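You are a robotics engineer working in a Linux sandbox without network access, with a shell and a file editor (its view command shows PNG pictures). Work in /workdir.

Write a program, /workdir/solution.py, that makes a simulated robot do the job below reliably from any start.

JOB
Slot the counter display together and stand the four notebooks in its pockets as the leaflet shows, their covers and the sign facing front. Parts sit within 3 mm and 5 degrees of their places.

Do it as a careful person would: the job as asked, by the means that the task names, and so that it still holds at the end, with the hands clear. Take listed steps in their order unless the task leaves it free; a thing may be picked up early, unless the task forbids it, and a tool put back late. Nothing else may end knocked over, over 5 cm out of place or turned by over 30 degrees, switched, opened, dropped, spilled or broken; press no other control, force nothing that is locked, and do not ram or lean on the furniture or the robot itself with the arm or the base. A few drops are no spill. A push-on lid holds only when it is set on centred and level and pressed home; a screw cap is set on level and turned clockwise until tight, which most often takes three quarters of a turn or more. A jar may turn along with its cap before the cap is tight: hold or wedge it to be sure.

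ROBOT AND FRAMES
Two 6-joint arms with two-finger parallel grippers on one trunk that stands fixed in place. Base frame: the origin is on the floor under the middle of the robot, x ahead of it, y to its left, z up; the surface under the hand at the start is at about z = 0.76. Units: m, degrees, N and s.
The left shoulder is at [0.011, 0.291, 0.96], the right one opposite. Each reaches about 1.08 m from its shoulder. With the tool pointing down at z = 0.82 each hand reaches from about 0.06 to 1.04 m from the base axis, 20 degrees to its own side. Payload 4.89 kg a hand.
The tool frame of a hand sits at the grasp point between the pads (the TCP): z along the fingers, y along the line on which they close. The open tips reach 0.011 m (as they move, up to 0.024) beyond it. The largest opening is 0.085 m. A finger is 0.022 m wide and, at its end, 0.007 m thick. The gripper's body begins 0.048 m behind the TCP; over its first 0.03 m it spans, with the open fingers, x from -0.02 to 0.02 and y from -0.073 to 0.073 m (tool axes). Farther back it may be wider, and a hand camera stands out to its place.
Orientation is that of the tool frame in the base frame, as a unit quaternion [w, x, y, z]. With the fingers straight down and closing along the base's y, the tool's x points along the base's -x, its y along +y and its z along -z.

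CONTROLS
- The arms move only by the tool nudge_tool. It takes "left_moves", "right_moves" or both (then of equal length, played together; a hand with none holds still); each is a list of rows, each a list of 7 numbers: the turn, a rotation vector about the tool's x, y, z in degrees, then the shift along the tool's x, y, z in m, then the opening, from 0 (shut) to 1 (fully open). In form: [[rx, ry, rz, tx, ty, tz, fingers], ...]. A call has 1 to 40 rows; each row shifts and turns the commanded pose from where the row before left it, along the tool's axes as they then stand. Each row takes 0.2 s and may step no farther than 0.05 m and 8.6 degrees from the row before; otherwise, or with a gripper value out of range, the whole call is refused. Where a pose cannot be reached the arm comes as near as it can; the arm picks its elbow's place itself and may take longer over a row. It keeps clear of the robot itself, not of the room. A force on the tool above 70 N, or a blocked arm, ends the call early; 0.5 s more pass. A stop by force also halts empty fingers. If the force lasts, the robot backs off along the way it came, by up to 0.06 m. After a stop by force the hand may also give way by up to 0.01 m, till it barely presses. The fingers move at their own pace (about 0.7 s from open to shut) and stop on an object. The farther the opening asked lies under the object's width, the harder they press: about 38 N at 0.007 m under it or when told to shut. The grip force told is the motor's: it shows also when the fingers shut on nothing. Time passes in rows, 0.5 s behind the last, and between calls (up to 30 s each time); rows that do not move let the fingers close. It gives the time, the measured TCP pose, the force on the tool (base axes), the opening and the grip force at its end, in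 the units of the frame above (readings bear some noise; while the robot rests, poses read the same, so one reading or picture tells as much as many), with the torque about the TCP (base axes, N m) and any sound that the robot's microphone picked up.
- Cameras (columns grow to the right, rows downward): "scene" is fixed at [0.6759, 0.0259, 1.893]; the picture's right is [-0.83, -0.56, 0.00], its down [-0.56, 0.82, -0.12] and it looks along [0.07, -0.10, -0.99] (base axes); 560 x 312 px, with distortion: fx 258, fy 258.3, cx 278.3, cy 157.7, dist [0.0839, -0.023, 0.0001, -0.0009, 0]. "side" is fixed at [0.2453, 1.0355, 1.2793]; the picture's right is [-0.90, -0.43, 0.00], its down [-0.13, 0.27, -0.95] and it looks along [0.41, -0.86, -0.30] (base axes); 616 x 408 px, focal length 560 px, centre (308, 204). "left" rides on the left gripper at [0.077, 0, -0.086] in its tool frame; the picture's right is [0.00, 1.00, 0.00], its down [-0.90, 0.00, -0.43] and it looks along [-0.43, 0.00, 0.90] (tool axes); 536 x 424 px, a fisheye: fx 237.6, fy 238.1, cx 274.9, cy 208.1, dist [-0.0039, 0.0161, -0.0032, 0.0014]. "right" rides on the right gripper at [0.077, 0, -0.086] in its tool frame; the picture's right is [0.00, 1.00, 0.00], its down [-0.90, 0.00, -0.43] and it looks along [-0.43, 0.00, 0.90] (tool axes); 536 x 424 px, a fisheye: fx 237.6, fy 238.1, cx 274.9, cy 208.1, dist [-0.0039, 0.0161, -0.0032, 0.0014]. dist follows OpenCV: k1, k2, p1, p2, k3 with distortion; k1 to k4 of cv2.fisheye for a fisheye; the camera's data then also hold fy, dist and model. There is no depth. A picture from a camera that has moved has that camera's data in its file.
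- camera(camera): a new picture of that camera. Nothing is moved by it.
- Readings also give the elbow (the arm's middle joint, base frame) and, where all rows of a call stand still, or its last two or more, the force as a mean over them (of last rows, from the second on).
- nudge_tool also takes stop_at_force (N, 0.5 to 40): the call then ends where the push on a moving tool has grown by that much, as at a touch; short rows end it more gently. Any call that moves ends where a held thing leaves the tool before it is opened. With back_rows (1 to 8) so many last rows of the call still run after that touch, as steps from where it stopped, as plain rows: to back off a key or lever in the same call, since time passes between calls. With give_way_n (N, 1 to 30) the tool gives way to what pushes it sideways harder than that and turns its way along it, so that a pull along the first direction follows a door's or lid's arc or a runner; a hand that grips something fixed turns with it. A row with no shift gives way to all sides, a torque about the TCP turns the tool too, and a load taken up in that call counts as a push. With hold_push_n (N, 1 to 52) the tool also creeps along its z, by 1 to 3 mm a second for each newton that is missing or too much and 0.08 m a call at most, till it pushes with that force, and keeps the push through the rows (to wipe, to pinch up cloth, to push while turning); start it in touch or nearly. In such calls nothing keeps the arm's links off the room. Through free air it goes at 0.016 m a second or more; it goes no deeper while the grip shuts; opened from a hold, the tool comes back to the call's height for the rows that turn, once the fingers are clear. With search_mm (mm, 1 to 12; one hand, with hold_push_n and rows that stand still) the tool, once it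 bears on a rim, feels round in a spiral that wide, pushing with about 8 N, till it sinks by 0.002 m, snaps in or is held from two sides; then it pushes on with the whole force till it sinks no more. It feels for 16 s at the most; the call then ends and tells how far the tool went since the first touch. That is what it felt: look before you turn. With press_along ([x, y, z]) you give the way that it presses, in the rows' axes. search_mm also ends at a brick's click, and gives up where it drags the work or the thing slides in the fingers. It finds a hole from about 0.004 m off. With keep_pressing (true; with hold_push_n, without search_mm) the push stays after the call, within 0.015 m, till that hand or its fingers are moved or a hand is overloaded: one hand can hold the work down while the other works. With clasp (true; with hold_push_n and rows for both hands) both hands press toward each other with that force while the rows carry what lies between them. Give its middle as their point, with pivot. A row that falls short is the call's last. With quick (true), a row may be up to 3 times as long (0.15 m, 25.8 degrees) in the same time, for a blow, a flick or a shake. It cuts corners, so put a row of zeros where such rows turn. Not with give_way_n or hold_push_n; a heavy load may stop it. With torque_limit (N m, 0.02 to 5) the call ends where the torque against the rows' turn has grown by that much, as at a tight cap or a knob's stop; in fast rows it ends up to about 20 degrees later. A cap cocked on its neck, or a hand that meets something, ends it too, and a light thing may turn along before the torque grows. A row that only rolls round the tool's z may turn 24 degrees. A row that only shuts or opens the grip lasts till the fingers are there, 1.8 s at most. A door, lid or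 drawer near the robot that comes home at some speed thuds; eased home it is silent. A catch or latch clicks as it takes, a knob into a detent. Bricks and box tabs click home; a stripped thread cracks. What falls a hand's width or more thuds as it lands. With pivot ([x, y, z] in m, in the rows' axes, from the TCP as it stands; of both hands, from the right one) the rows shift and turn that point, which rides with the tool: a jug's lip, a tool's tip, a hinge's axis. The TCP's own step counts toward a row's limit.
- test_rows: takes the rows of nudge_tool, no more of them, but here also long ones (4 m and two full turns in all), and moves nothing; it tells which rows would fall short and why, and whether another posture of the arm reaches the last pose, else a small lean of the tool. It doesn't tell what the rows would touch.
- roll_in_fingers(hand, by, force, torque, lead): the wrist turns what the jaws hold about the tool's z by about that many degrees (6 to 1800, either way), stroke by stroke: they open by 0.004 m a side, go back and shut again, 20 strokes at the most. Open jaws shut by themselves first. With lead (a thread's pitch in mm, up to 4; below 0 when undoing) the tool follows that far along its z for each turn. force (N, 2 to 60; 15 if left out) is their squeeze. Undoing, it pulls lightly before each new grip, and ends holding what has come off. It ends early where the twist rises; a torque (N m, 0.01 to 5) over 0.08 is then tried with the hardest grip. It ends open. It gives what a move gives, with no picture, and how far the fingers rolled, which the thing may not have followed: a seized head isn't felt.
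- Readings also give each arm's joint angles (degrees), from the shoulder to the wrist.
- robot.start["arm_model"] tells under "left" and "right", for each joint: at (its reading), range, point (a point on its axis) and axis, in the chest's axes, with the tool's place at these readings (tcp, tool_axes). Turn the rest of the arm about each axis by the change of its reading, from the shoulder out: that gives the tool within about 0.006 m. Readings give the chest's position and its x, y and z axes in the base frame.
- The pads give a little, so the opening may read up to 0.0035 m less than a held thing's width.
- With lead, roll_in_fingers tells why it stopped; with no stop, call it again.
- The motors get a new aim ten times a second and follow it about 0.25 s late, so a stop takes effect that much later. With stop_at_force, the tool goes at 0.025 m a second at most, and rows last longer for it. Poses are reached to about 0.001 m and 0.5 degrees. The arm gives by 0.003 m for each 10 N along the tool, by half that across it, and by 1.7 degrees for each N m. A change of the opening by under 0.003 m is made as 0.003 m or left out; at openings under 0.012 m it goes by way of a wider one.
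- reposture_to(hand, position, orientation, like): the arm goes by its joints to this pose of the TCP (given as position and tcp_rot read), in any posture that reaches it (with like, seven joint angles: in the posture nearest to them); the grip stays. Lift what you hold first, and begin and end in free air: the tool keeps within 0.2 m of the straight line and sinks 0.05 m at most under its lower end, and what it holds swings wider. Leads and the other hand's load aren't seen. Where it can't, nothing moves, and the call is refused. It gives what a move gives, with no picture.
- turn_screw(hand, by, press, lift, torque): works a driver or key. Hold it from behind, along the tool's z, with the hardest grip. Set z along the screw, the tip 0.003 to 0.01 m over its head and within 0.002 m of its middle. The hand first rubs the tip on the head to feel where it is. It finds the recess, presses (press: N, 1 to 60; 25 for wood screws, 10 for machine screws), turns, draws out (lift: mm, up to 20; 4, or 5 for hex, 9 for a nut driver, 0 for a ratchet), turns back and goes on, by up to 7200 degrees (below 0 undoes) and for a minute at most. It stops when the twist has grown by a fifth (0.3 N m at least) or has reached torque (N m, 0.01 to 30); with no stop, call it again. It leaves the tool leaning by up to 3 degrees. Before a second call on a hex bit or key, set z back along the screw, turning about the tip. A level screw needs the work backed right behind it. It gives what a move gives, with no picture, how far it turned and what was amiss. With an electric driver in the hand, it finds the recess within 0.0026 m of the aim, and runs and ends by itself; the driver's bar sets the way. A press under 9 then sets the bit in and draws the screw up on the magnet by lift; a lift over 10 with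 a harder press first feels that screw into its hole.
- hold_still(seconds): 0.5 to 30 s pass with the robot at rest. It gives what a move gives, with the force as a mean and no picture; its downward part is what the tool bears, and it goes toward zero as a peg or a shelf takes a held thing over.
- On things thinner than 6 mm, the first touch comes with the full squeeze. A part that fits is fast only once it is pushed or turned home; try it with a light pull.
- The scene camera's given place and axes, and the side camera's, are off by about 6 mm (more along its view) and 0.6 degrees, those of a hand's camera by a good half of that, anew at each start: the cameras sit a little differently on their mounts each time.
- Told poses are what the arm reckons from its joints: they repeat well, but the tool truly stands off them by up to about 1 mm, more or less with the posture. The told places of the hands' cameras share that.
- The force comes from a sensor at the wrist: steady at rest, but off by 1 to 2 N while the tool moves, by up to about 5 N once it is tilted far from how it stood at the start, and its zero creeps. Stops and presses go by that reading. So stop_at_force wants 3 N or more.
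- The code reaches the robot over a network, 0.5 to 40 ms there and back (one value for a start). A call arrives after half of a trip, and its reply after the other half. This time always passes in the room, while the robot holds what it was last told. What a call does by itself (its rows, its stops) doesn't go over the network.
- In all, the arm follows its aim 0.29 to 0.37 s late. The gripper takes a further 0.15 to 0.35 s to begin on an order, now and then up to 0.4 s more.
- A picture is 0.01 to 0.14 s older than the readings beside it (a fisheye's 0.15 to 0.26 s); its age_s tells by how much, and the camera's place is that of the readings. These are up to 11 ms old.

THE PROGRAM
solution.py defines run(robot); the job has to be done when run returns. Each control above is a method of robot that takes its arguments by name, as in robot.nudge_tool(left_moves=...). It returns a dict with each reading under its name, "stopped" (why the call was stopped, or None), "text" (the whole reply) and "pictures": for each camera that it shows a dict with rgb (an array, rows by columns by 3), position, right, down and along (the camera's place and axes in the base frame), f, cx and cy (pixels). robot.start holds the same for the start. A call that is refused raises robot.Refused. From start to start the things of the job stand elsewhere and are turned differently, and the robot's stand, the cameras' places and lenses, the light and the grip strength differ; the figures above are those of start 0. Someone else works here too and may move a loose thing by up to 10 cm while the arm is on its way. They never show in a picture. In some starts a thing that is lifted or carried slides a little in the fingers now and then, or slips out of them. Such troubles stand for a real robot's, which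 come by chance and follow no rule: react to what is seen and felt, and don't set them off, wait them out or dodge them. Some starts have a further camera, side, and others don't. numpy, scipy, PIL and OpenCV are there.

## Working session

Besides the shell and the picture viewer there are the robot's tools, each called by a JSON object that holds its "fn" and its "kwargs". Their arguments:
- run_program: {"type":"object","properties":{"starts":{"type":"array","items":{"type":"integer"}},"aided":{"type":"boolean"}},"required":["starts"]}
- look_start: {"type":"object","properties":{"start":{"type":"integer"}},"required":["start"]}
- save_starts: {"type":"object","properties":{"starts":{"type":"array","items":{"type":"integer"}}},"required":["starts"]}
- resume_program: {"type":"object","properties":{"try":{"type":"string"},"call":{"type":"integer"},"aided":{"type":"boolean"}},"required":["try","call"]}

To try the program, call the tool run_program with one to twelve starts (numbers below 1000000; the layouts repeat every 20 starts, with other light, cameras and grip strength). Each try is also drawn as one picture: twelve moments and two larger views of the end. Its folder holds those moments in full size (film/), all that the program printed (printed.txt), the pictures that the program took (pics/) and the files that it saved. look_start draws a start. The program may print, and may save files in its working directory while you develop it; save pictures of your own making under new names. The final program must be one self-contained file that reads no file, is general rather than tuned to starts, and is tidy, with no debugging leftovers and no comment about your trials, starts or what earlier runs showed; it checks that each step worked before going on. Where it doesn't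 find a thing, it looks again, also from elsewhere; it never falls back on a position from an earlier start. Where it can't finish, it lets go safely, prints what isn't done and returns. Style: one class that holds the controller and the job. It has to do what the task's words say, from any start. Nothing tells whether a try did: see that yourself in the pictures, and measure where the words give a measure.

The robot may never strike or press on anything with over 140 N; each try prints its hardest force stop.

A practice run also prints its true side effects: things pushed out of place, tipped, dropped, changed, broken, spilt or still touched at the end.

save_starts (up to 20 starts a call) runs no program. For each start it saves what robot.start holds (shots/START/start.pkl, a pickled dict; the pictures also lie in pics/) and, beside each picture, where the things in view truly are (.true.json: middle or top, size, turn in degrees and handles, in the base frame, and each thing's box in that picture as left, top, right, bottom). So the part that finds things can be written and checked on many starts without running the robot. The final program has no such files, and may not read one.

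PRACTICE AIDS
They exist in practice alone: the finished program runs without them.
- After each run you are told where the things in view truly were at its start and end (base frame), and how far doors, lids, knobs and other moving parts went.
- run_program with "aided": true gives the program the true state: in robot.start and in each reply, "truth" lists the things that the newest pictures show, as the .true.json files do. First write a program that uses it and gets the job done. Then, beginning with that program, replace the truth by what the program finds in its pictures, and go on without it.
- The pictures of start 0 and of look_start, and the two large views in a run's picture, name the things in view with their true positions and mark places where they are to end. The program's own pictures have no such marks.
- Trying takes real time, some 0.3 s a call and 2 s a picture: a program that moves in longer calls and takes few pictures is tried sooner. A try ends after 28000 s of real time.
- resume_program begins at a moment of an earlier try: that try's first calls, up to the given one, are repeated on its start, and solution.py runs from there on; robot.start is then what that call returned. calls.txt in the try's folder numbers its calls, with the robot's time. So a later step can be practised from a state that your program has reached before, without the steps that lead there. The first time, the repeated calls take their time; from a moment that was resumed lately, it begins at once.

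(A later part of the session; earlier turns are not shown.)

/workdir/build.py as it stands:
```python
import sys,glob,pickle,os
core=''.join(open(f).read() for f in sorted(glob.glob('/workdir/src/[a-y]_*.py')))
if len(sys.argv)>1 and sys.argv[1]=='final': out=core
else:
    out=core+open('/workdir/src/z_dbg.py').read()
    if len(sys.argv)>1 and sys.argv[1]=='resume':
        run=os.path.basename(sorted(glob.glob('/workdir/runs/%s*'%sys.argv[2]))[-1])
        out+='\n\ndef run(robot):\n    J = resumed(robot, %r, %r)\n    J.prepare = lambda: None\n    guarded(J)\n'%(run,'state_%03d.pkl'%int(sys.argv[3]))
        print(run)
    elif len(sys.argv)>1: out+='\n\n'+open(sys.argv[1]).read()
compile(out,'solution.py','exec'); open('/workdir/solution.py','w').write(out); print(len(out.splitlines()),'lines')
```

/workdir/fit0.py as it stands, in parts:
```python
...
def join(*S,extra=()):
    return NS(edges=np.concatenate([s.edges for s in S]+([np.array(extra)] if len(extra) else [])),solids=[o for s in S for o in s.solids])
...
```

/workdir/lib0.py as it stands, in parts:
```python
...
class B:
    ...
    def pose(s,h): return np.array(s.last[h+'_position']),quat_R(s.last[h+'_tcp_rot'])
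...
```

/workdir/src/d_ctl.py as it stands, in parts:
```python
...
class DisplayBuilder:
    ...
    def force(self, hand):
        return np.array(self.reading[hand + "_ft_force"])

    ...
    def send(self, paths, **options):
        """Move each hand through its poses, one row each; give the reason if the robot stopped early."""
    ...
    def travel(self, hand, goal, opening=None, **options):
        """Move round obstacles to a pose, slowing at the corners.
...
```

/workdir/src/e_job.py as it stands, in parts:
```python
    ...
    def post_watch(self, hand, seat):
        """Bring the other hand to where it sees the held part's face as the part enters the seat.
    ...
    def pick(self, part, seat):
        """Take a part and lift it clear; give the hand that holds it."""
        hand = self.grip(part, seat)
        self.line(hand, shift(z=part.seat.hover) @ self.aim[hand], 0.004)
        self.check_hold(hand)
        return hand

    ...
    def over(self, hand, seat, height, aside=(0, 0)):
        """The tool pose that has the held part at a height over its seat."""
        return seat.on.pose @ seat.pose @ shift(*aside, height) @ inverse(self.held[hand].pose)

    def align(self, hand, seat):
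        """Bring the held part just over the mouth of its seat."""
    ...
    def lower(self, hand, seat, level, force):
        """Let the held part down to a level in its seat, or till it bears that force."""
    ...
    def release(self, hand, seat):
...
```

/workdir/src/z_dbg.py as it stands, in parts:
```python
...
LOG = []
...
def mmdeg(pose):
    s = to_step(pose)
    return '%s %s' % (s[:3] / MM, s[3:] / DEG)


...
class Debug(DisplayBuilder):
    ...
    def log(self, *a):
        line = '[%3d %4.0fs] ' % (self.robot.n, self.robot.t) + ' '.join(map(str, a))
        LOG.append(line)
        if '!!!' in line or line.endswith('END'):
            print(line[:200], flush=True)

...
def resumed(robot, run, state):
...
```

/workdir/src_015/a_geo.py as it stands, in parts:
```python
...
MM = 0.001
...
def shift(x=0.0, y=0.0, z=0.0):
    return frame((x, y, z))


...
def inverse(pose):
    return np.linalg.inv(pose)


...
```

```bash
cd /workdir && cat runs/017_start4*/log.txt | cut -c1-200 | grep -v "locate\|hold " | sed -n '/MOVE left cheek/,/SETTLE/p' | head -120; ls runs/017_start4*/state*; grep -il "click\|snap" runs/017*/log.txt runs/017*/calls.txt
```

```text
[ 36   84s] === MOVE left cheek to base left x 12 z -7 lean 0 flip 0 cost 0.33
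[ 44  105s] grip left x 12 z -7 lean 0 flip 0 gap 4.0 force 22.4
[ 55  129s] lower 4 vs seat [ 0.11 -0.08 15.82] [0.11 0.03 0.06] dF [ 0.4 -0.6  0.1]
[ 56  135s]   send left 2 {'hold_push_n': 10, 'search_mm': 2.5} err [-1.12  1.73 15.6 ] [ 0.53  0.44 -0.02] F [-0.4 -0.5  1.5] gap 4.0 stopped in row 2 (left hand): it sank and bears again, or is held
[ 57  137s]   send left 3 {'stop_at_force': 13} err [ 0.01 -0.03 -3.  ] [ 0.  0. -0.] F [-1.2  0.1  6.2] gap 4.0  []
[ 57  137s] lower 13 vs seat [0.57 0.83 0.33] [-0.46  0.49  0.06] dF [-0.8  0.6  4.7]
[ 59  142s]   send left 14 {'stop_at_force': 4} err [-0.4   0.2   3.41] [ 0. -0. -0.] F [-0.2 -0.3 -0.9] gap 12.1  []
[ 65  159s] press 14 -> -2.8 left -2.8 d [-0.54 -0.53] F [-0.7 -0.4  2.1] stopped in row 10 (left hand): the
[ 68  165s] seated left cheek True [0.6  0.38 0.12] [-0.13  0.37  0.61] sup 0.53 vs truth [ 0.7  -0.48 -2.43] yaw 0.7 tilt 1 case 15
[ 68  165s] === MOVE middle cheek to base right x 12 z -7 lean 15 flip 0 cost 0.27
[ 77  190s] grip right x 12 z -7 lean 15 flip 0 gap 4.0 force 22.3
[ 88  216s] lower 4 vs seat [ 0.22 -0.41 16.24] [-0.56 -0.25  0.28] dF [0.3 0.  0.7]
[ 89  224s]   send right 2 {'hold_push_n': 10, 'search_mm': 2.5} err [ 4.83  1.85 15.59] [ 1.05 -0.34 -0.32] F [1.2 0.  1.8] gap 4.0 stopped in row 2 (right hand): it sank and bears again, or is held 
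[ 90  224s] lower 13 vs seat [ 0.54  0.13 -0.12] [-1.36 -0.59  0.17] dF [-0.6 -0.4  3.1]
[ 98  247s] press 14 -> -2.0 right -2.0 d [-0.52  0.38] F [-0.3 -0.2  1.4] stopped in row 10 (right hand): th
[101  252s] seated middle cheek True [ 0.05 -0.01  0.15] [-1.21  0.06  0.04] sup 0.62 vs truth [ 0.01 -0.   -1.14] yaw 0.0 tilt 1 case 21
[101  252s] === MOVE right cheek to base right x 6 z -15 lean 0 flip 0 cost 0.07
[109  270s] grip right x 6 z -15 lean 0 flip 0 gap 4.0 force 22.5
[120  293s] lower 4 vs seat [-0.16  0.44  8.79] [-0.01  0.06  0.03] dF [ 0.9  0.3 -0.8]
[121  296s]   send right 7 {'stop_at_force': 13} err [ 0.13  0.4  -3.5 ] [ 0.    0.05 -0.  ] F [-0.4 -0.8  4.8] gap 4.0  []
[121  296s] lower 13 vs seat [-0.25  0.53  0.81] [-0.01  0.18  0.03] dF [-1.3 -1.1  5.7]
[123  301s]   send right 15 {'stop_at_force': 4} err [-0.73 -0.07  2.95] [ 0.   -0.05 -0.  ] F [ 0.2 -0.4  0.1] gap 12.1  []
[129  318s] press 14 -> -2.5 right -2.5 d [-0.11 -0.73] F [-0.1 -0.5  1.4] stopped in row 10 (right hand): th
[132  323s] seated right cheek True [0.9  0.1  0.41] [-0.1   0.45 -0.02] sup 0.65 vs truth [ 0.08  0.54 -2.07] yaw -0.1 tilt 1 case 27
[132  323s] === MOVE low panel to base left x -20 z 0 lean 0 flip 1 cost 0.37
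[144  353s] grip left x -20 z 0 lean 0 flip 1 gap 4.0 force 22.6
[153  376s] lower 4 vs seat [-0.16 -0.5  38.04] [-0.07  0.25 -0.09] dF [-0.3  0.2 -0.1]
[154  379s] lower 13 vs seat [ 2.24 -0.31 11.83] [-0.15  0.   -0.09] dF [-1.  -3.1  0.1]
[163  406s] press 14 -> 10.4 left 10.4 d [ 0.19 -0.49] F [ 0.7 -0.6  1.1] right 5.7 d [ 0.01 -0.13] F [ 0.2  0.2 -0.2] stopped in row 10 (left hand): the
[164  409s] press 14 -> 1.0 left 1.0 d [0.09 0.41] F [ 0.8 -0.1  1.4] right 0.3 d [-0.09  0.47] F [-0.3 -0.7  3. ] stopped in row 8 (left hand): the 
[169  423s] seated low panel True [ 0.75 -0.21  0.41] [-2.48  0.1  -0.18] sup 0.86 vs truth [ 0.47 -0.22 -0.62] yaw -0.1 tilt 2 case 33
[169  423s] === MOVE medium panel to base left x -20 z 3 lean 0 flip 1 cost 0.73
[177  447s] grip left x -20 z 3 lean 0 flip 1 gap 4.0 force 21.8
[186  471s] lower 4 vs seat [ 0.28 -0.35 49.36] [-0.14 -0.87 -0.3 ] dF [0.2 2.  2.5]
[187  474s] lower 13 vs seat [-1.57 -0.28 27.91] [-0.06 -0.47 -0.3 ] dF [0.4 1.8 0.2]
[196  504s] press 14 -> 2.9 left 2.9 d [0.22 0.85] F [0.2 0.2 4.2] right 0.8 d [-0.49  0.52] F [ 0.1 -0.4  2.5] stopped in row 18 (left hand): the
[197  506s] press 14 -> 0.4 left -0.0 d [0.72 0.75] F [1.2 0.9 2.2] right 0.4 d [-0.19  0.92] F [ 0.8 -0.4  2.8] stopped in row 6 (right hand): the
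[202  518s] seated medium panel True [ 0.46 -0.1  -0.25] [-0.33  0.19 -0.02] sup 0.78 vs truth [ 0.59 -0.13  0.4 ] yaw 0.3 tilt 2 case 39
[202  518s] === MOVE sign to panel rack left x 0 z 0 lean 0 flip 1 cost 0.24
[210  540s] grip left x 0 z 0 lean 0 flip 1 gap 4.0 force 22.6
[219  565s] lower 4 vs seat [ 0.59  0.39 12.44] [-0.14 -0.15 -0.01] dF [ 0.  -0.1 -0.5]
[220  567s] lower 4 vs seat [0.62 0.28 1.34] [-0.14 -0.15 -0.01] dF [-0.6  0.1  1.8]
[224  572s] seated sign True [ 0.29 -0.34  1.33] [-0.16 -0.06 -0.35] sup 0.67 vs truth [-2.16 -0.28  0.08] yaw 0.1 tilt 1 case 44
[224  572s] === MOVE tall panel to base left x 0 z 3 lean 0 flip 1 cost 0.62
[236  604s] grip left x 0 z 3 lean 0 flip 1 gap 4.0 force 21.9
[248  633s] lower 4 vs seat [-0.21 -0.37 62.62] [ 0.    0.46 -0.06] dF [-1.1 -0.3  2.4]
[249  637s] lower 13 vs seat [ 3.84 -0.25 26.23] [ 0.   -0.03 -0.15] dF [-0.6  1.9 -4.8]
[250  639s]   send left 3 {} err [ 3.32 -0.08 -1.48] [0.03 0.37 0.12] F [ 0.1 -0.1  0.2] gap 12.1  []
[260  671s] press 14 -> 1.5 left 1.0 d [0.38 4.26] F [0.8 0.7 1.6] right 1.5 d [0.17 0.82] F [0.7 0.6 0.4] stopped in row 18 (left hand): the
[261  673s]   send left 7 {} err [-0.89  3.95 -0.41] [-0.15 -0.52  0.09] F [0.5 0.2 0.8] gap 0.0  []
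[265  684s] seated tall panel True [ 1.77 -0.14  0.07] [-0.56  0.   -0.2 ] sup 0.56 vs truth [ 0.65 -0.04 -1.73] yaw 0.1 tilt 1 case 50
[265  684s] === MOVE green notebook to base right x 0 z -7 lean -15 flip 1 cost 0.18
[275  709s] grip right x 0 z -7 lean -15 flip 1 gap 7.1 force 25.9
[286  734s] lower 4 vs seat [ 0.97 -0.25 69.77] [-0.07  0.24  0.06] dF [ 0.4  0.  -0.1]
[287  741s] lower 4 vs seat [ 2.25 -0.05 -1.43] [-0.07  0.24  0.06] dF [-0.8  0.7  0.9]
[291  746s] seated green notebook True [ 1.85 -1.44 -1.15] [-0.44  0.   -0.07] sup 0.62 vs truth [-0.84  0.02 -2.41] yaw -0.2 tilt 0 case 55
[291  746s] === MOVE red notebook to base right x 0 z -4 lean -30 flip 1 cost 0.31
[304  778s] grip right x 0 z -4 lean -30 flip 1 gap 7.1 force 25.8
[316  808s] lower 4 vs seat [ 0.35  1.08 70.05] [0.11 0.25 0.17] dF [ 0.3 -0.1  0. ]
[317  811s] lower 4 vs seat [-0.18  0.85 53.95] [0.21 0.35 0.22] dF [0.2 0.7 1.1]
[319  815s] lower 4 vs seat [ 1.59  0.42 40.85] [0.11 0.25 0.17] dF [ 0.  -0.6  0.1]
[320  816s] !!! get_past True
[321  821s] lower 4 vs seat [-0.03 -0.38 -0.55] [-0.07 -0.16 -0.2 ] dF [-0.1  0.1  2. ]
[325  826s] seated red notebook True [ 0.04 -1.92 -0.9 ] [-0.54 -0.06 -0.33] sup 0.85 vs truth [-1.29 -0.13 -2.02] yaw -0.5 tilt 0 case 60
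[325  826s] === MOVE purple notebook to base right x 0 z 0 lean -15 flip 1 cost 0.54
[336  855s] grip right x 0 z 0 lean -15 flip 1 gap 7.1 force 25.7
[347  880s] lower 4 vs seat [-0.05  0.8  65.62] [0.27 0.15 0.15] dF [-0.2 -0.1 -0.2]
[348  886s] lower 4 vs seat [1.62 0.36 0.92] [ 0.27 -0.01  0.15] dF [0.3 0.6 1.5]
[352  891s] seated purple notebook True [ 0.71 -0.08 -0.23] [ 0.28 -0.27  0.27] sup 0.76 vs truth [-0.14  0.57 -1.75] yaw 0.2 tilt 0 case 65
[352  891s] === MOVE orange notebook to base right x 0 z 0 lean -45 flip 0 cost 0.76
[364  925s] grip right x 0 z 0 lean -45 flip 0 gap 7.1 force 25.8
[375  951s] lower 4 vs seat [ 0.5  -0.2  65.47] [-0.02 -0.   -0.19] dF [0.6 0.  0.2]
[376  955s] lower 4 vs seat [ 0.23 -0.97 33.67] [-0.09 -0.08 -0.16] dF [-0.8  0.6  0.4]
[378  959s] lower 4 vs seat [ 2.16  0.01 19.98] [-0.02 -0.   -0.19] dF [-0.4  0.2  0.3]
[379  960s] !!! get_past True
[380  963s] lower 4 vs seat [-0.01 -0.27 -1.03] [ 0.02 -0.    0.32] dF [0.1 0.7 0.9]
[384  968s] seated orange notebook True [ 0.33 -0.73 -0.08] [ 0.12 -0.1   0.76] sup 0.88 vs truth [-0.03 -0.47 -1.27] yaw -0.1 tilt 0 case 70
[384  968s] === MOVE sign to base left x 0 z -19 lean 30 flip 1 cost 0.35
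[397 1003s] grip left x 0 z -19 lean 30 flip 1 gap 4.0 force 22.8
[408 1031s] lower 4 vs seat [ 0.66  0.33 69.8 ] [ 0.09 -0.   -0.15] dF [ 0.  -0.3  0.1]
[409 1038s]   send left 32 {'stop_at_force': 13} err [ 3.5   0.19 -3.52] [0.1  0.07 0.11] F [ 1.2  0.6 12.1] gap 4.0  []
[409 1038s] lower 13 vs seat [2.1  0.52 2.2 ] [ 0.17 -0.08 -0.13] dF [ 0.6 -0.2 10.8]
[411 1045s]   send left 19 {'stop_at_force': 4} err [-2.15 -0.16  4.43] [0.05 0.04 0.06] F [1.  0.7 2.4] gap 12.1  []
[419 1071s] press 14 -> 1.0 left 1.0 d [-0.    1.58] F [1.  1.  2.5] right 0.5 d [-0.08  0.64] F [-0.5  0.1  1.4] stopped in row 10 (left hand): the
[424 1083s] seated sign True [ 0.97 -0.21 -0.28] [ 0.17 -0.06 -0.47] sup 0.70 vs truth [ 0.56  0.   -0.94] yaw 0.1 tilt 0 case 76
[424 1083s] === SETTLE
runs/017_start4/state_036.pkl
runs/017_start4/state_068.pkl
runs/017_start4/state_101.pkl
runs/017_start4/state_132.pkl
runs/017_start4/state_169.pkl
runs/017_start4/state_202.pkl
runs/017_start4/state_224.pkl
runs/017_start4/state_265.pkl
runs/017_start4/state_291.pkl
runs/017_start4/state_325.pkl
runs/017_start4/state_352.pkl
runs/017_start4/state_384.pkl
runs/017_start4/state_424.pkl
runs/017_start4/state_428.pkl
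runs/017_start4/state_end.pkl
```

```bash
cd /workdir && sed -n '128,160p' runs/017_start4*/calls.txt | cut -c1-260; ls runs/017_start4*/ | grep -v "view_\|case_\|state_"
```

```text
128 315.7 s nudge_tool
129 318.3 s nudge_tool
130 319.7 s nudge_tool
131 323.0 s nudge_tool
132 323.0 s camera
133 328.5 s nudge_tool
134 330.5 s nudge_tool
135 332.5 s nudge_tool
136 337.0 s nudge_tool
137 337.0 s camera
138 339.3 s nudge_tool
139 345.2 s nudge_tool
140 347.2 s nudge_tool
141 347.2 s camera
142 348.8 s nudge_tool
143 351.4 s nudge_tool
144 353.1 s nudge_tool
145 356.3 s nudge_tool
146 364.7 s nudge_tool
147 370.6 s nudge_tool
148 370.6 s camera
149 370.8 s camera
150 373.0 s nudge_tool
151 373.0 s camera
152 373.1 s camera
153 376.0 s nudge_tool
154 379.4 s nudge_tool
155 381.1 s nudge_tool
156 384.3 s nudge_tool
157 389.1 s nudge_tool
158 392.3 s nudge_tool
159 394.1 s nudge_tool
160 399.6 s nudge_tool
calls.txt
film
film.png
log.txt
pics
printed.txt
solution.py
start.pkl
```

```bash
cd /workdir && cat > x22.py <<'EOF'
def poll(J, word=''):
    J.robot.camera(camera='scene')
    T = J.robot.truth
    if not any('low' in t['name'] for t in T):
        J.robot.camera(camera='right'); T = J.robot.truth
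    B = J.base.pose[:3, 3]
    out = []
    for t in T:
        if np.linalg.norm(np.subtract(t['centre'][:2], B[:2])) < 0.125:
            out.append('%s %s t%s %s' % (t['name'].split()[0][:4] if 'cheek' not in t['name'] else 'ch', np.round((np.array(t['centre']) - (0.8, 0.07, 0.76)) * 1000).astype(int), t.get('tilt'), np.round((np.array(t['foot_top_z']) - 0.76) * 1000).astype(int)))
    J.log('   TRUTH', word, ' | '.join(out))


def run(robot):
    J = resumed(robot, '017_start4', 'state_169.pkl')
    try:
        part = J.parts[4]
        seat = part.home
        hand = J.pick(part, seat)
        J.travel(hand, J.over(hand, seat, seat.hover))
        J.post_watch(hand, seat)
        J.align(hand, seat)
        poll(J, 'aligned')
        J.lower(hand, seat, 34 * MM, 4)
        f0 = J.force(hand)
        for i in range(26):
            J.send({hand: [shift(z=-0.002) @ J.aim[hand]] * 3})
            rel = inverse(seat.on.pose @ seat.pose) @ part.pose
            J.log('step', mmdeg(rel), 'F', J.force(hand) - f0, 'T', np.array(J.reading[hand + '_wrist_torque']))
            if i % 3 == 2:
                poll(J)
            if (J.force(hand) - f0)[2] > 17:
                break
        poll(J, 'pushed')
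        J.release(hand, seat)
        poll(J, 'released')
    except Exception:
        J.log(traceback.format_exc())
    print('\n'.join(l[:420] for l in LOG))
EOF
python3 build.py x22.py
```

```text
1879 lines
```

{"fn": "resume_program", "kwargs": {"try": "runs/017_start4", "call": 169, "aided": true}}

```text
start 4: the program ran to its end; ended at 510 s after 56 calls; force stops 0; side effects: none; picture: runs/018_start4/film.png
truly, at the start (base frame, m): plywood cheek middle [0.695, -0.102, 0.816], turned -101.0 degrees; plywood cheek middle [0.688, -0.141, 0.816], turned -101.0 degrees; plywood cheek middle [0.68, -0.181, 0.816], turned -101.0 degrees; low cross panel middle [0.624, 0.401, 0.795], turned -108.0 degrees; medium cross panel middle [0.672, 0.385, 0.808], turned -108.0 degrees; tall cross panel middle [0.719, 0.37, 0.82], turned -108.0 degrees; display sign middle [0.764, 0.356, 0.881], turned -108.0 degrees; green display notebook middle [0.815, -0.297, 0.841], turned -114.0 degrees; purple display notebook middle [0.861, -0.317, 0.841], turned -114.0 degrees; red display notebook middle [0.906, -0.338, 0.841], turned -114.0 degrees; orange display notebook middle [0.952, -0.359, 0.841], turned -114.0 degrees; cheek holder middle [0.688, -0.141, 0.773], turned -101.0 degrees; notebook holder middle [0.883, -0.328, 0.781], turned -114.0 degrees; panel holder middle [0.696, 0.378, 0.775], turned -108.0 degrees; display base middle [0.8, 0.07, 0.785], turned -90.0 degrees
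truly, at the end (base frame, m): plywood cheek middle [0.8, 0.172, 0.812], turned -90.0 degrees; plywood cheek middle [0.8, 0.069, 0.812], turned -90.0 degrees; plywood cheek middle [0.8, -0.034, 0.812], turned -90.0 degrees; low cross panel middle [0.768, 0.069, 0.808], turned -90.0 degrees; medium cross panel middle [0.784, 0.069, 0.82], turned -90.0 degrees; tall cross panel middle [0.72, 0.37, 0.82], turned -108.0 degrees; display sign middle [0.764, 0.356, 0.881], turned -108.0 degrees; green display notebook middle [0.815, -0.297, 0.841], turned -114.0 degrees; purple display notebook middle [0.861, -0.317, 0.841], turned -114.0 degrees; red display notebook middle [0.906, -0.338, 0.841], turned -114.0 degrees; orange display notebook middle [0.952, -0.359, 0.841], turned -114.0 degrees; display base middle [0.8, 0.07, 0.785], turned -90.0 degrees; cheek holder middle [0.688, -0.141, 0.773], turned -101.0 degrees; leaflet middle [1.089, 0.069, 0.893], turned -73.0 degrees; panel holder middle [0.696, 0.378, 0.775], turned -108.0 degrees; notebook holder middle [0.883, -0.328, 0.781], turned -114.0 degrees
7 6.86] [ 0.1  -0.54  0.04] F [ 0.2 -4.1  7.3] T [0.25 0.18 0.  ]
[207  490s]    TRUTH  ch [  0 101  52] t3 [  4 100] | ch [ 0 -2 52] t3 [  4 100] | ch [   0 -105   52] t3 [  4 100] | low [-32  -1  50] t2 [21 78] | medi [-15  -1  67] t0 [ 26 107] | disp [ 0  0 25] t0 [ 0 50]
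[208  492s] step [1.82 0.27 5.76] [ 0.1  -0.54  0.04] F [-0.4 -3.8  9.5] T [0.14 0.18 0.  ]
[209  493s] step [2.03 0.38 2.26] [ 0.1  -0.54  0.04] F [-0.1 -3.   8.3] T [0.04 0.19 0.03]
[210  494s] step [2.15 0.5  2.19] [ 0.18 -0.62  0.04] F [-1.1 -2.3 10.4] T [0.04 0.18 0.02]
[211  494s]    TRUTH  ch [  0 101  52] t3 [  4 100] | ch [ 0 -2 52] t3 [  4 100] | ch [   0 -105   52] t2 [  4 100] | low [-32  -1  49] t2 [22 77] | medi [-15  -2  62] t1 [ 20 104] | disp [ 0  0 25] t0 [ 0 50]
[212  496s] step [2.05 0.5  2.09] [ 0.18 -0.62  0.04] F [-1.7 -2.1 14.1] T [0.02 0.24 0.02]
[213  497s] step [1.77 0.38 0.11] [ 0.1  -0.7   0.04] F [-2.  -2.  14.4] T [0.02 0.22 0.02]
[214  498s] step [ 1.78  0.18 -2.09] [ 0.1  -0.7   0.04] F [-1.7 -2.  14.5] T [0.   0.24 0.  ]
[215  498s]    TRUTH  ch [  0 101  52] t3 [  4 100] | ch [ 0 -2 52] t3 [  4 100] | ch [   0 -105   52] t2 [  4 100] | low [-32  -1  49] t2 [21 77] | medi [-15  -2  62] t1 [ 20 104] | disp [ 0  0 25] t0 [ 0 50]
[216  499s] step [ 1.58  0.39 -4.19] [ 0.1  -0.7   0.04] F [-1.  -2.  14.7] T [0.02 0.28 0.01]
[217  500s] step [ 1.37  0.27 -6.02] [ 0.02 -0.62  0.04] F [-0.1 -0.1 14.7] T [0.03 0.32 0.  ]
[218  502s] step [ 0.97  0.37 -8.12] [ 0.02 -0.62  0.04] F [-0.6 -0.8 14.8] T [0.13 0.26 0.02]
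[219  502s]    TRUTH  ch [  0 101  52] t2 [  4 100] | ch [ 0 -1 52] t2 [  4 100] | ch [   0 -104   52] t2 [  4 100] | low [-32  -1  49] t2 [21 77] | medi [-15  -1  61] t0 [ 20 102] | disp [ 0  0 25] t0 [ 0 50]
[220  503s] step [  0.98   0.48 -10.92] [ 0.02 -0.62  0.04] F [-1.1  0.5 13.4] T [-0.02  0.26  0.  ]
[221  504s] step [  0.88   0.28 -11.62] [ 0.02 -0.62  0.04] F [-1.6  0.1 16. ] T [0.05 0.28 0.  ]
[222  504s]    TRUTH pushed ch [  0 102  52] t2 [  4 100] | ch [ 0 -1 52] t2 [  4 100] | ch [   0 -104   52] t2 [  4 100] | low [-32  -1  49] t1 [21 77] | medi [-15  -1  60] t0 [ 20 100] | disp [ 0  0 25] t0 [ 0 50]
[224  510s]   send left 12 {'stop_at_force': 4} err [0.2  0.18 8.54] [-0.1  -0.09 -0.  ] F [ 0.  -0.5 -0.5] gap 12.1  []
[225  510s]    TRUTH released ch [  0 102  52] t2 [  4 100] | ch [ 0 -1 52] t2 [  4 100] | ch [   0 -104   52] t2 [  4 100] | low [-32  -1  48] t2 [20 76] | medi [-16  -1  60] t0 [ 20 100] | disp [ 0  0 25] t0 [ 0 50]
```

```bash
cd /workdir && ls runs | tail -3 && cut -c1-330 runs/018_start4/printed.txt
```

```text
017_start6
017_start7
018_start4
[171  433s] locate panel rack True agree [0.9  0.76] sup [0.74 0.9  0.74 0.78] moved [ 0.5   0.39 -0.24] [0.03 0.01 0.01] vs truth [ 0.18 -0.83 -1.26] yaw 0.5 tilt 0 case 1
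[174  441s] locate panel rack True agree [0.94 0.77] sup [0.7  0.81 0.85 0.52] moved [-0.5   0.25  1.67] [ 0.09 -0.07 -0.02] vs truth [ 0.55 -0.41  0.41] yaw 0.5 tilt 0 case 2
[177  447s] grip left x -20 z 3 lean 0 flip 1 gap 4.0 force 22.2
[182  465s] hold medium panel vs seat [-0.66 -1.26 78.28] [-0.07  0.48  0.05] | in hand [-0.48  0.24 -0.62] [-0.19  0.46  0.12] | holder [ 1.01 -0.16  0.  ] [ 0.08  0.12 -0.02] sup 0.77 0.83 case 3
[185  468s] hold medium panel vs seat [-0.43 -0.08 62.49] [-0.22 -0.38  0.04] | in hand [-0.03  0.08 -0.01] [-0.03 -0.48 -0.02] | holder [ 0.07  0.27 -0.16] [-0.03 -0.04 -0.01] sup 0.77 0.81 case 4
[186  468s]    TRUTH aligned ch [  0 100  52] t4 [  4 100] | ch [ 0 -2 52] t3 [  4 100] | ch [   0 -105   52] t2 [  4 100] | low [-32  -1  48] t2 [20 76] | medi [-15   0 122] t0 [ 82 163] | disp [ 0  0 25] t0 [ 0 50]
[187  472s] lower 4 vs seat [ 0.49  0.14 32.28] [-0.31 -0.62  0.04] dF [-1.9  1.4  1.7]
[188  473s] step [ 0.51  0.1  30.71] [-0.06 -0.7   0.04] F [ 1.  -0.8  0.2] T [-0.03  0.15  0.  ]
[189  474s] step [ 0.72 -0.09 28.01] [-0.06 -0.7   0.04] F [ 1.7 -0.7 -0.5] T [-0.01  0.13 -0.01]
[190  476s] step [ 0.6   0.29 26.28] [-0.14 -0.62  0.04] F [ 0.3 -1.  -0.5] T [ 0.06  0.22 -0.02]
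[191  476s]    TRUTH  ch [  0 100  52] t4 [  4 100] | ch [ 0 -2 52] t3 [  4 100] | ch [   0 -104   52] t2 [  4 100] | low [-32  -1  48] t2 [20 77] | medi [-15  -1  86] t1 [ 45 127] | disp [ 0  0 25] t0 [ 0 50]
[192  477s] step [ 0.88  0.11 25.45] [-0.06 -0.54  0.04] F [ 0.8 -1.   0.9] T [-0.01  0.13 -0.02]
[193  478s] step [ 0.89 -0.39 22.75] [-0.06 -0.54  0.04] F [ 1.5 -1.5 -0.3] T [-0.01  0.08  0.02]
[194  479s] step [ 0.79  0.16 20.45] [ 0.1  -0.54  0.04] F [ 1.8 -2.5  0.4] T [0.03 0.16 0.01]
[195  479s]    TRUTH  ch [  0 101  52] t3 [  4 100] | ch [ 0 -1 52] t2 [  4 100] | ch [   0 -104   52] t2 [  4 100] | low [-32  -1  50] t2 [21 79] | medi [-16  -1  80] t0 [ 40 121] | disp [ 0  0 25] t0 [ 0 50]
[196  481s] step [ 0.9   0.06 19.15] [ 0.1  -0.54  0.04] F [ 1.9 -1.5  0.9] T [0.04 0.15 0.03]
[197  482s] step [ 0.94  0.02 17.31] [-0.06 -0.7   0.04] F [ 0.9 -3.1  0.8] T [-0.05  0.09  0.01]
[198  483s] step [ 1.08  0.07 15.12] [ 0.02 -0.46  0.12] F [ 1.3 -1.9  1.1] T [0.04 0.1  0.03]
[199  483s]    TRUTH  ch [  0 101  52] t3 [  4 100] | ch [ 0 -1 52] t2 [  4 100] | ch [   0 -104   52] t2 [  4 100] | low [-32  -1  50] t2 [21 79] | medi [-16  -1  75] t0 [ 35 115] | disp [ 0  0 25] t0 [ 0 50]
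[200  484s] step [ 0.59  0.35 11.52] [ 0.02 -0.46  0.04] F [ 2.2 -0.8 -1.7] T [0.16 0.18 0.  ]
[201  486s] step [ 1.   -0.15  9.92] [ 0.02 -0.46  0.04] F [ 2.3 -1.5 -1.2] T [0.08 0.12 0.  ]
[202  487s] step [ 1.   -0.15  9.42] [ 0.02 -0.46  0.04] F [ 2.  -1.3  1.7] T [ 0.11  0.13 -0.01]
[203  487s]    TRUTH  ch [  0 101  52] t3 [  4 100] | ch [ 0 -1 52] t2 [  4 100] | ch [   0 -104   52] t2 [  4 100] | low [-32   0  51] t2 [21 80] | medi [-16  -1  69] t0 [ 29 109] | disp [ 0  0 25] t0 [ 0 50]
[204  488s] step [1.02 0.47 8.55] [ 0.1  -0.54  0.04] F [ 1.1 -3.2  3.6] T [ 0.11  0.14 -0.01]
[205  489s] step [1.3  0.15 7.23] [ 0.02 -0.46  0.04] F [ 1.3 -2.3  5. ] T [ 0.21  0.15 -0.01]
[206  490s] step [1.52 0.27 6.86] [ 0.1  -0.54  0.04] F [ 0.2 -4.1  7.3] T [0.25 0.18 0.  ]
[207  490s]    TRUTH  ch [  0 101  52] t3 [  4 100] | ch [ 0 -2 52] t3 [  4 100] | ch [   0 -105   52] t3 [  4 100] | low [-32  -1  50] t2 [21 78] | medi [-15  -1  67] t0 [ 26 107] | disp [ 0  0 25] t0 [ 0 50]
[208  492s] step [1.82 0.27 5.76] [ 0.1  -0.54  0.04] F [-0.4 -3.8  9.5] T [0.14 0.18 0.  ]
[209  493s] step [2.03 0.38 2.26] [ 0.1  -0.54  0.04] F [-0.1 -3.   8.3] T [0.04 0.19 0.03]
[210  494s] step [2.15 0.5  2.19] [ 0.18 -0.62  0.04] F [-1.1 -2.3 10.4] T [0.04 0.18 0.02]
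[211  494s]    TRUTH  ch [  0 101  52] t3 [  4 100] | ch [ 0 -2 52] t3 [  4 100] | ch [   0 -105   52] t2 [  4 100] | low [-32  -1  49] t2 [22 77] | medi [-15  -2  62] t1 [ 20 104] | disp [ 0  0 25] t0 [ 0 50]
[212  496s] step [2.05 0.5  2.09] [ 0.18 -0.62  0.04] F [-1.7 -2.1 14.1] T [0.02 0.24 0.02]
[213  497s] step [1.77 0.38 0.11] [ 0.1  -0.7   0.04] F [-2.  -2.  14.4] T [0.02 0.22 0.02]
[214  498s] step [ 1.78  0.18 -2.09] [ 0.1  -0.7   0.04] F [-1.7 -2.  14.5] T [0.   0.24 0.  ]
[215  498s]    TRUTH  ch [  0 101  52] t3 [  4 100] | ch [ 0 -2 52] t3 [  4 100] | ch [   0 -105   52] t2 [  4 100] | low [-32  -1  49] t2 [21 77] | medi [-15  -2  62] t1 [ 20 104] | disp [ 0  0 25] t0 [ 0 50]
[216  499s] step [ 1.58  0.39 -4.19] [ 0.1  -0.7   0.04] F [-1.  -2.  14.7] T [0.02 0.28 0.01]
[217  500s] step [ 1.37  0.27 -6.02] [ 0.02 -0.62  0.04] F [-0.1 -0.1 14.7] T [0.03 0.32 0.  ]
[218  502s] step [ 0.97  0.37 -8.12] [ 0.02 -0.62  0.04] F [-0.6 -0.8 14.8] T [0.13 0.26 0.02]
[219  502s]    TRUTH  ch [  0 101  52] t2 [  4 100] | ch [ 0 -1 52] t2 [  4 100] | ch [   0 -104   52] t2 [  4 100] | low [-32  -1  49] t2 [21 77] | medi [-15  -1  61] t0 [ 20 102] | disp [ 0  0 25] t0 [ 0 50]
[220  503s] step [  0.98   0.48 -10.92] [ 0.02 -0.62  0.04] F [-1.1  0.5 13.4] T [-0.02  0.26  0.  ]
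[221  504s] step [  0.88   0.28 -11.62] [ 0.02 -0.62  0.04] F [-1.6  0.1 16. ] T [0.05 0.28 0.  ]
[222  504s]    TRUTH pushed ch [  0 102  52] t2 [  4 100] | ch [ 0 -1 52] t2 [  4 100] | ch [   0 -104   52] t2 [  4 100] | low [-32  -1  49] t1 [21 77] | medi [-15  -1  60] t0 [ 20 100] | disp [ 0  0 25] t0 [ 0 50]
[224  510s]   send left 12 {'stop_at_force': 4} err [0.2  0.18 8.54] [-0.1  -0.09 -0.  ] F [ 0.  -0.5 -0.5] gap 12.1  []
[225  510s]    TRUTH released ch [  0 102  52] t2 [  4 100] | ch [ 0 -1 52] t2 [  4 100] | ch [   0 -104   52] t2 [  4 100] | low [-32  -1  48] t2 [20 76] | medi [-16  -1  60] t0 [ 20 100] | disp [ 0  0 25] t0 [ 0 50]
```

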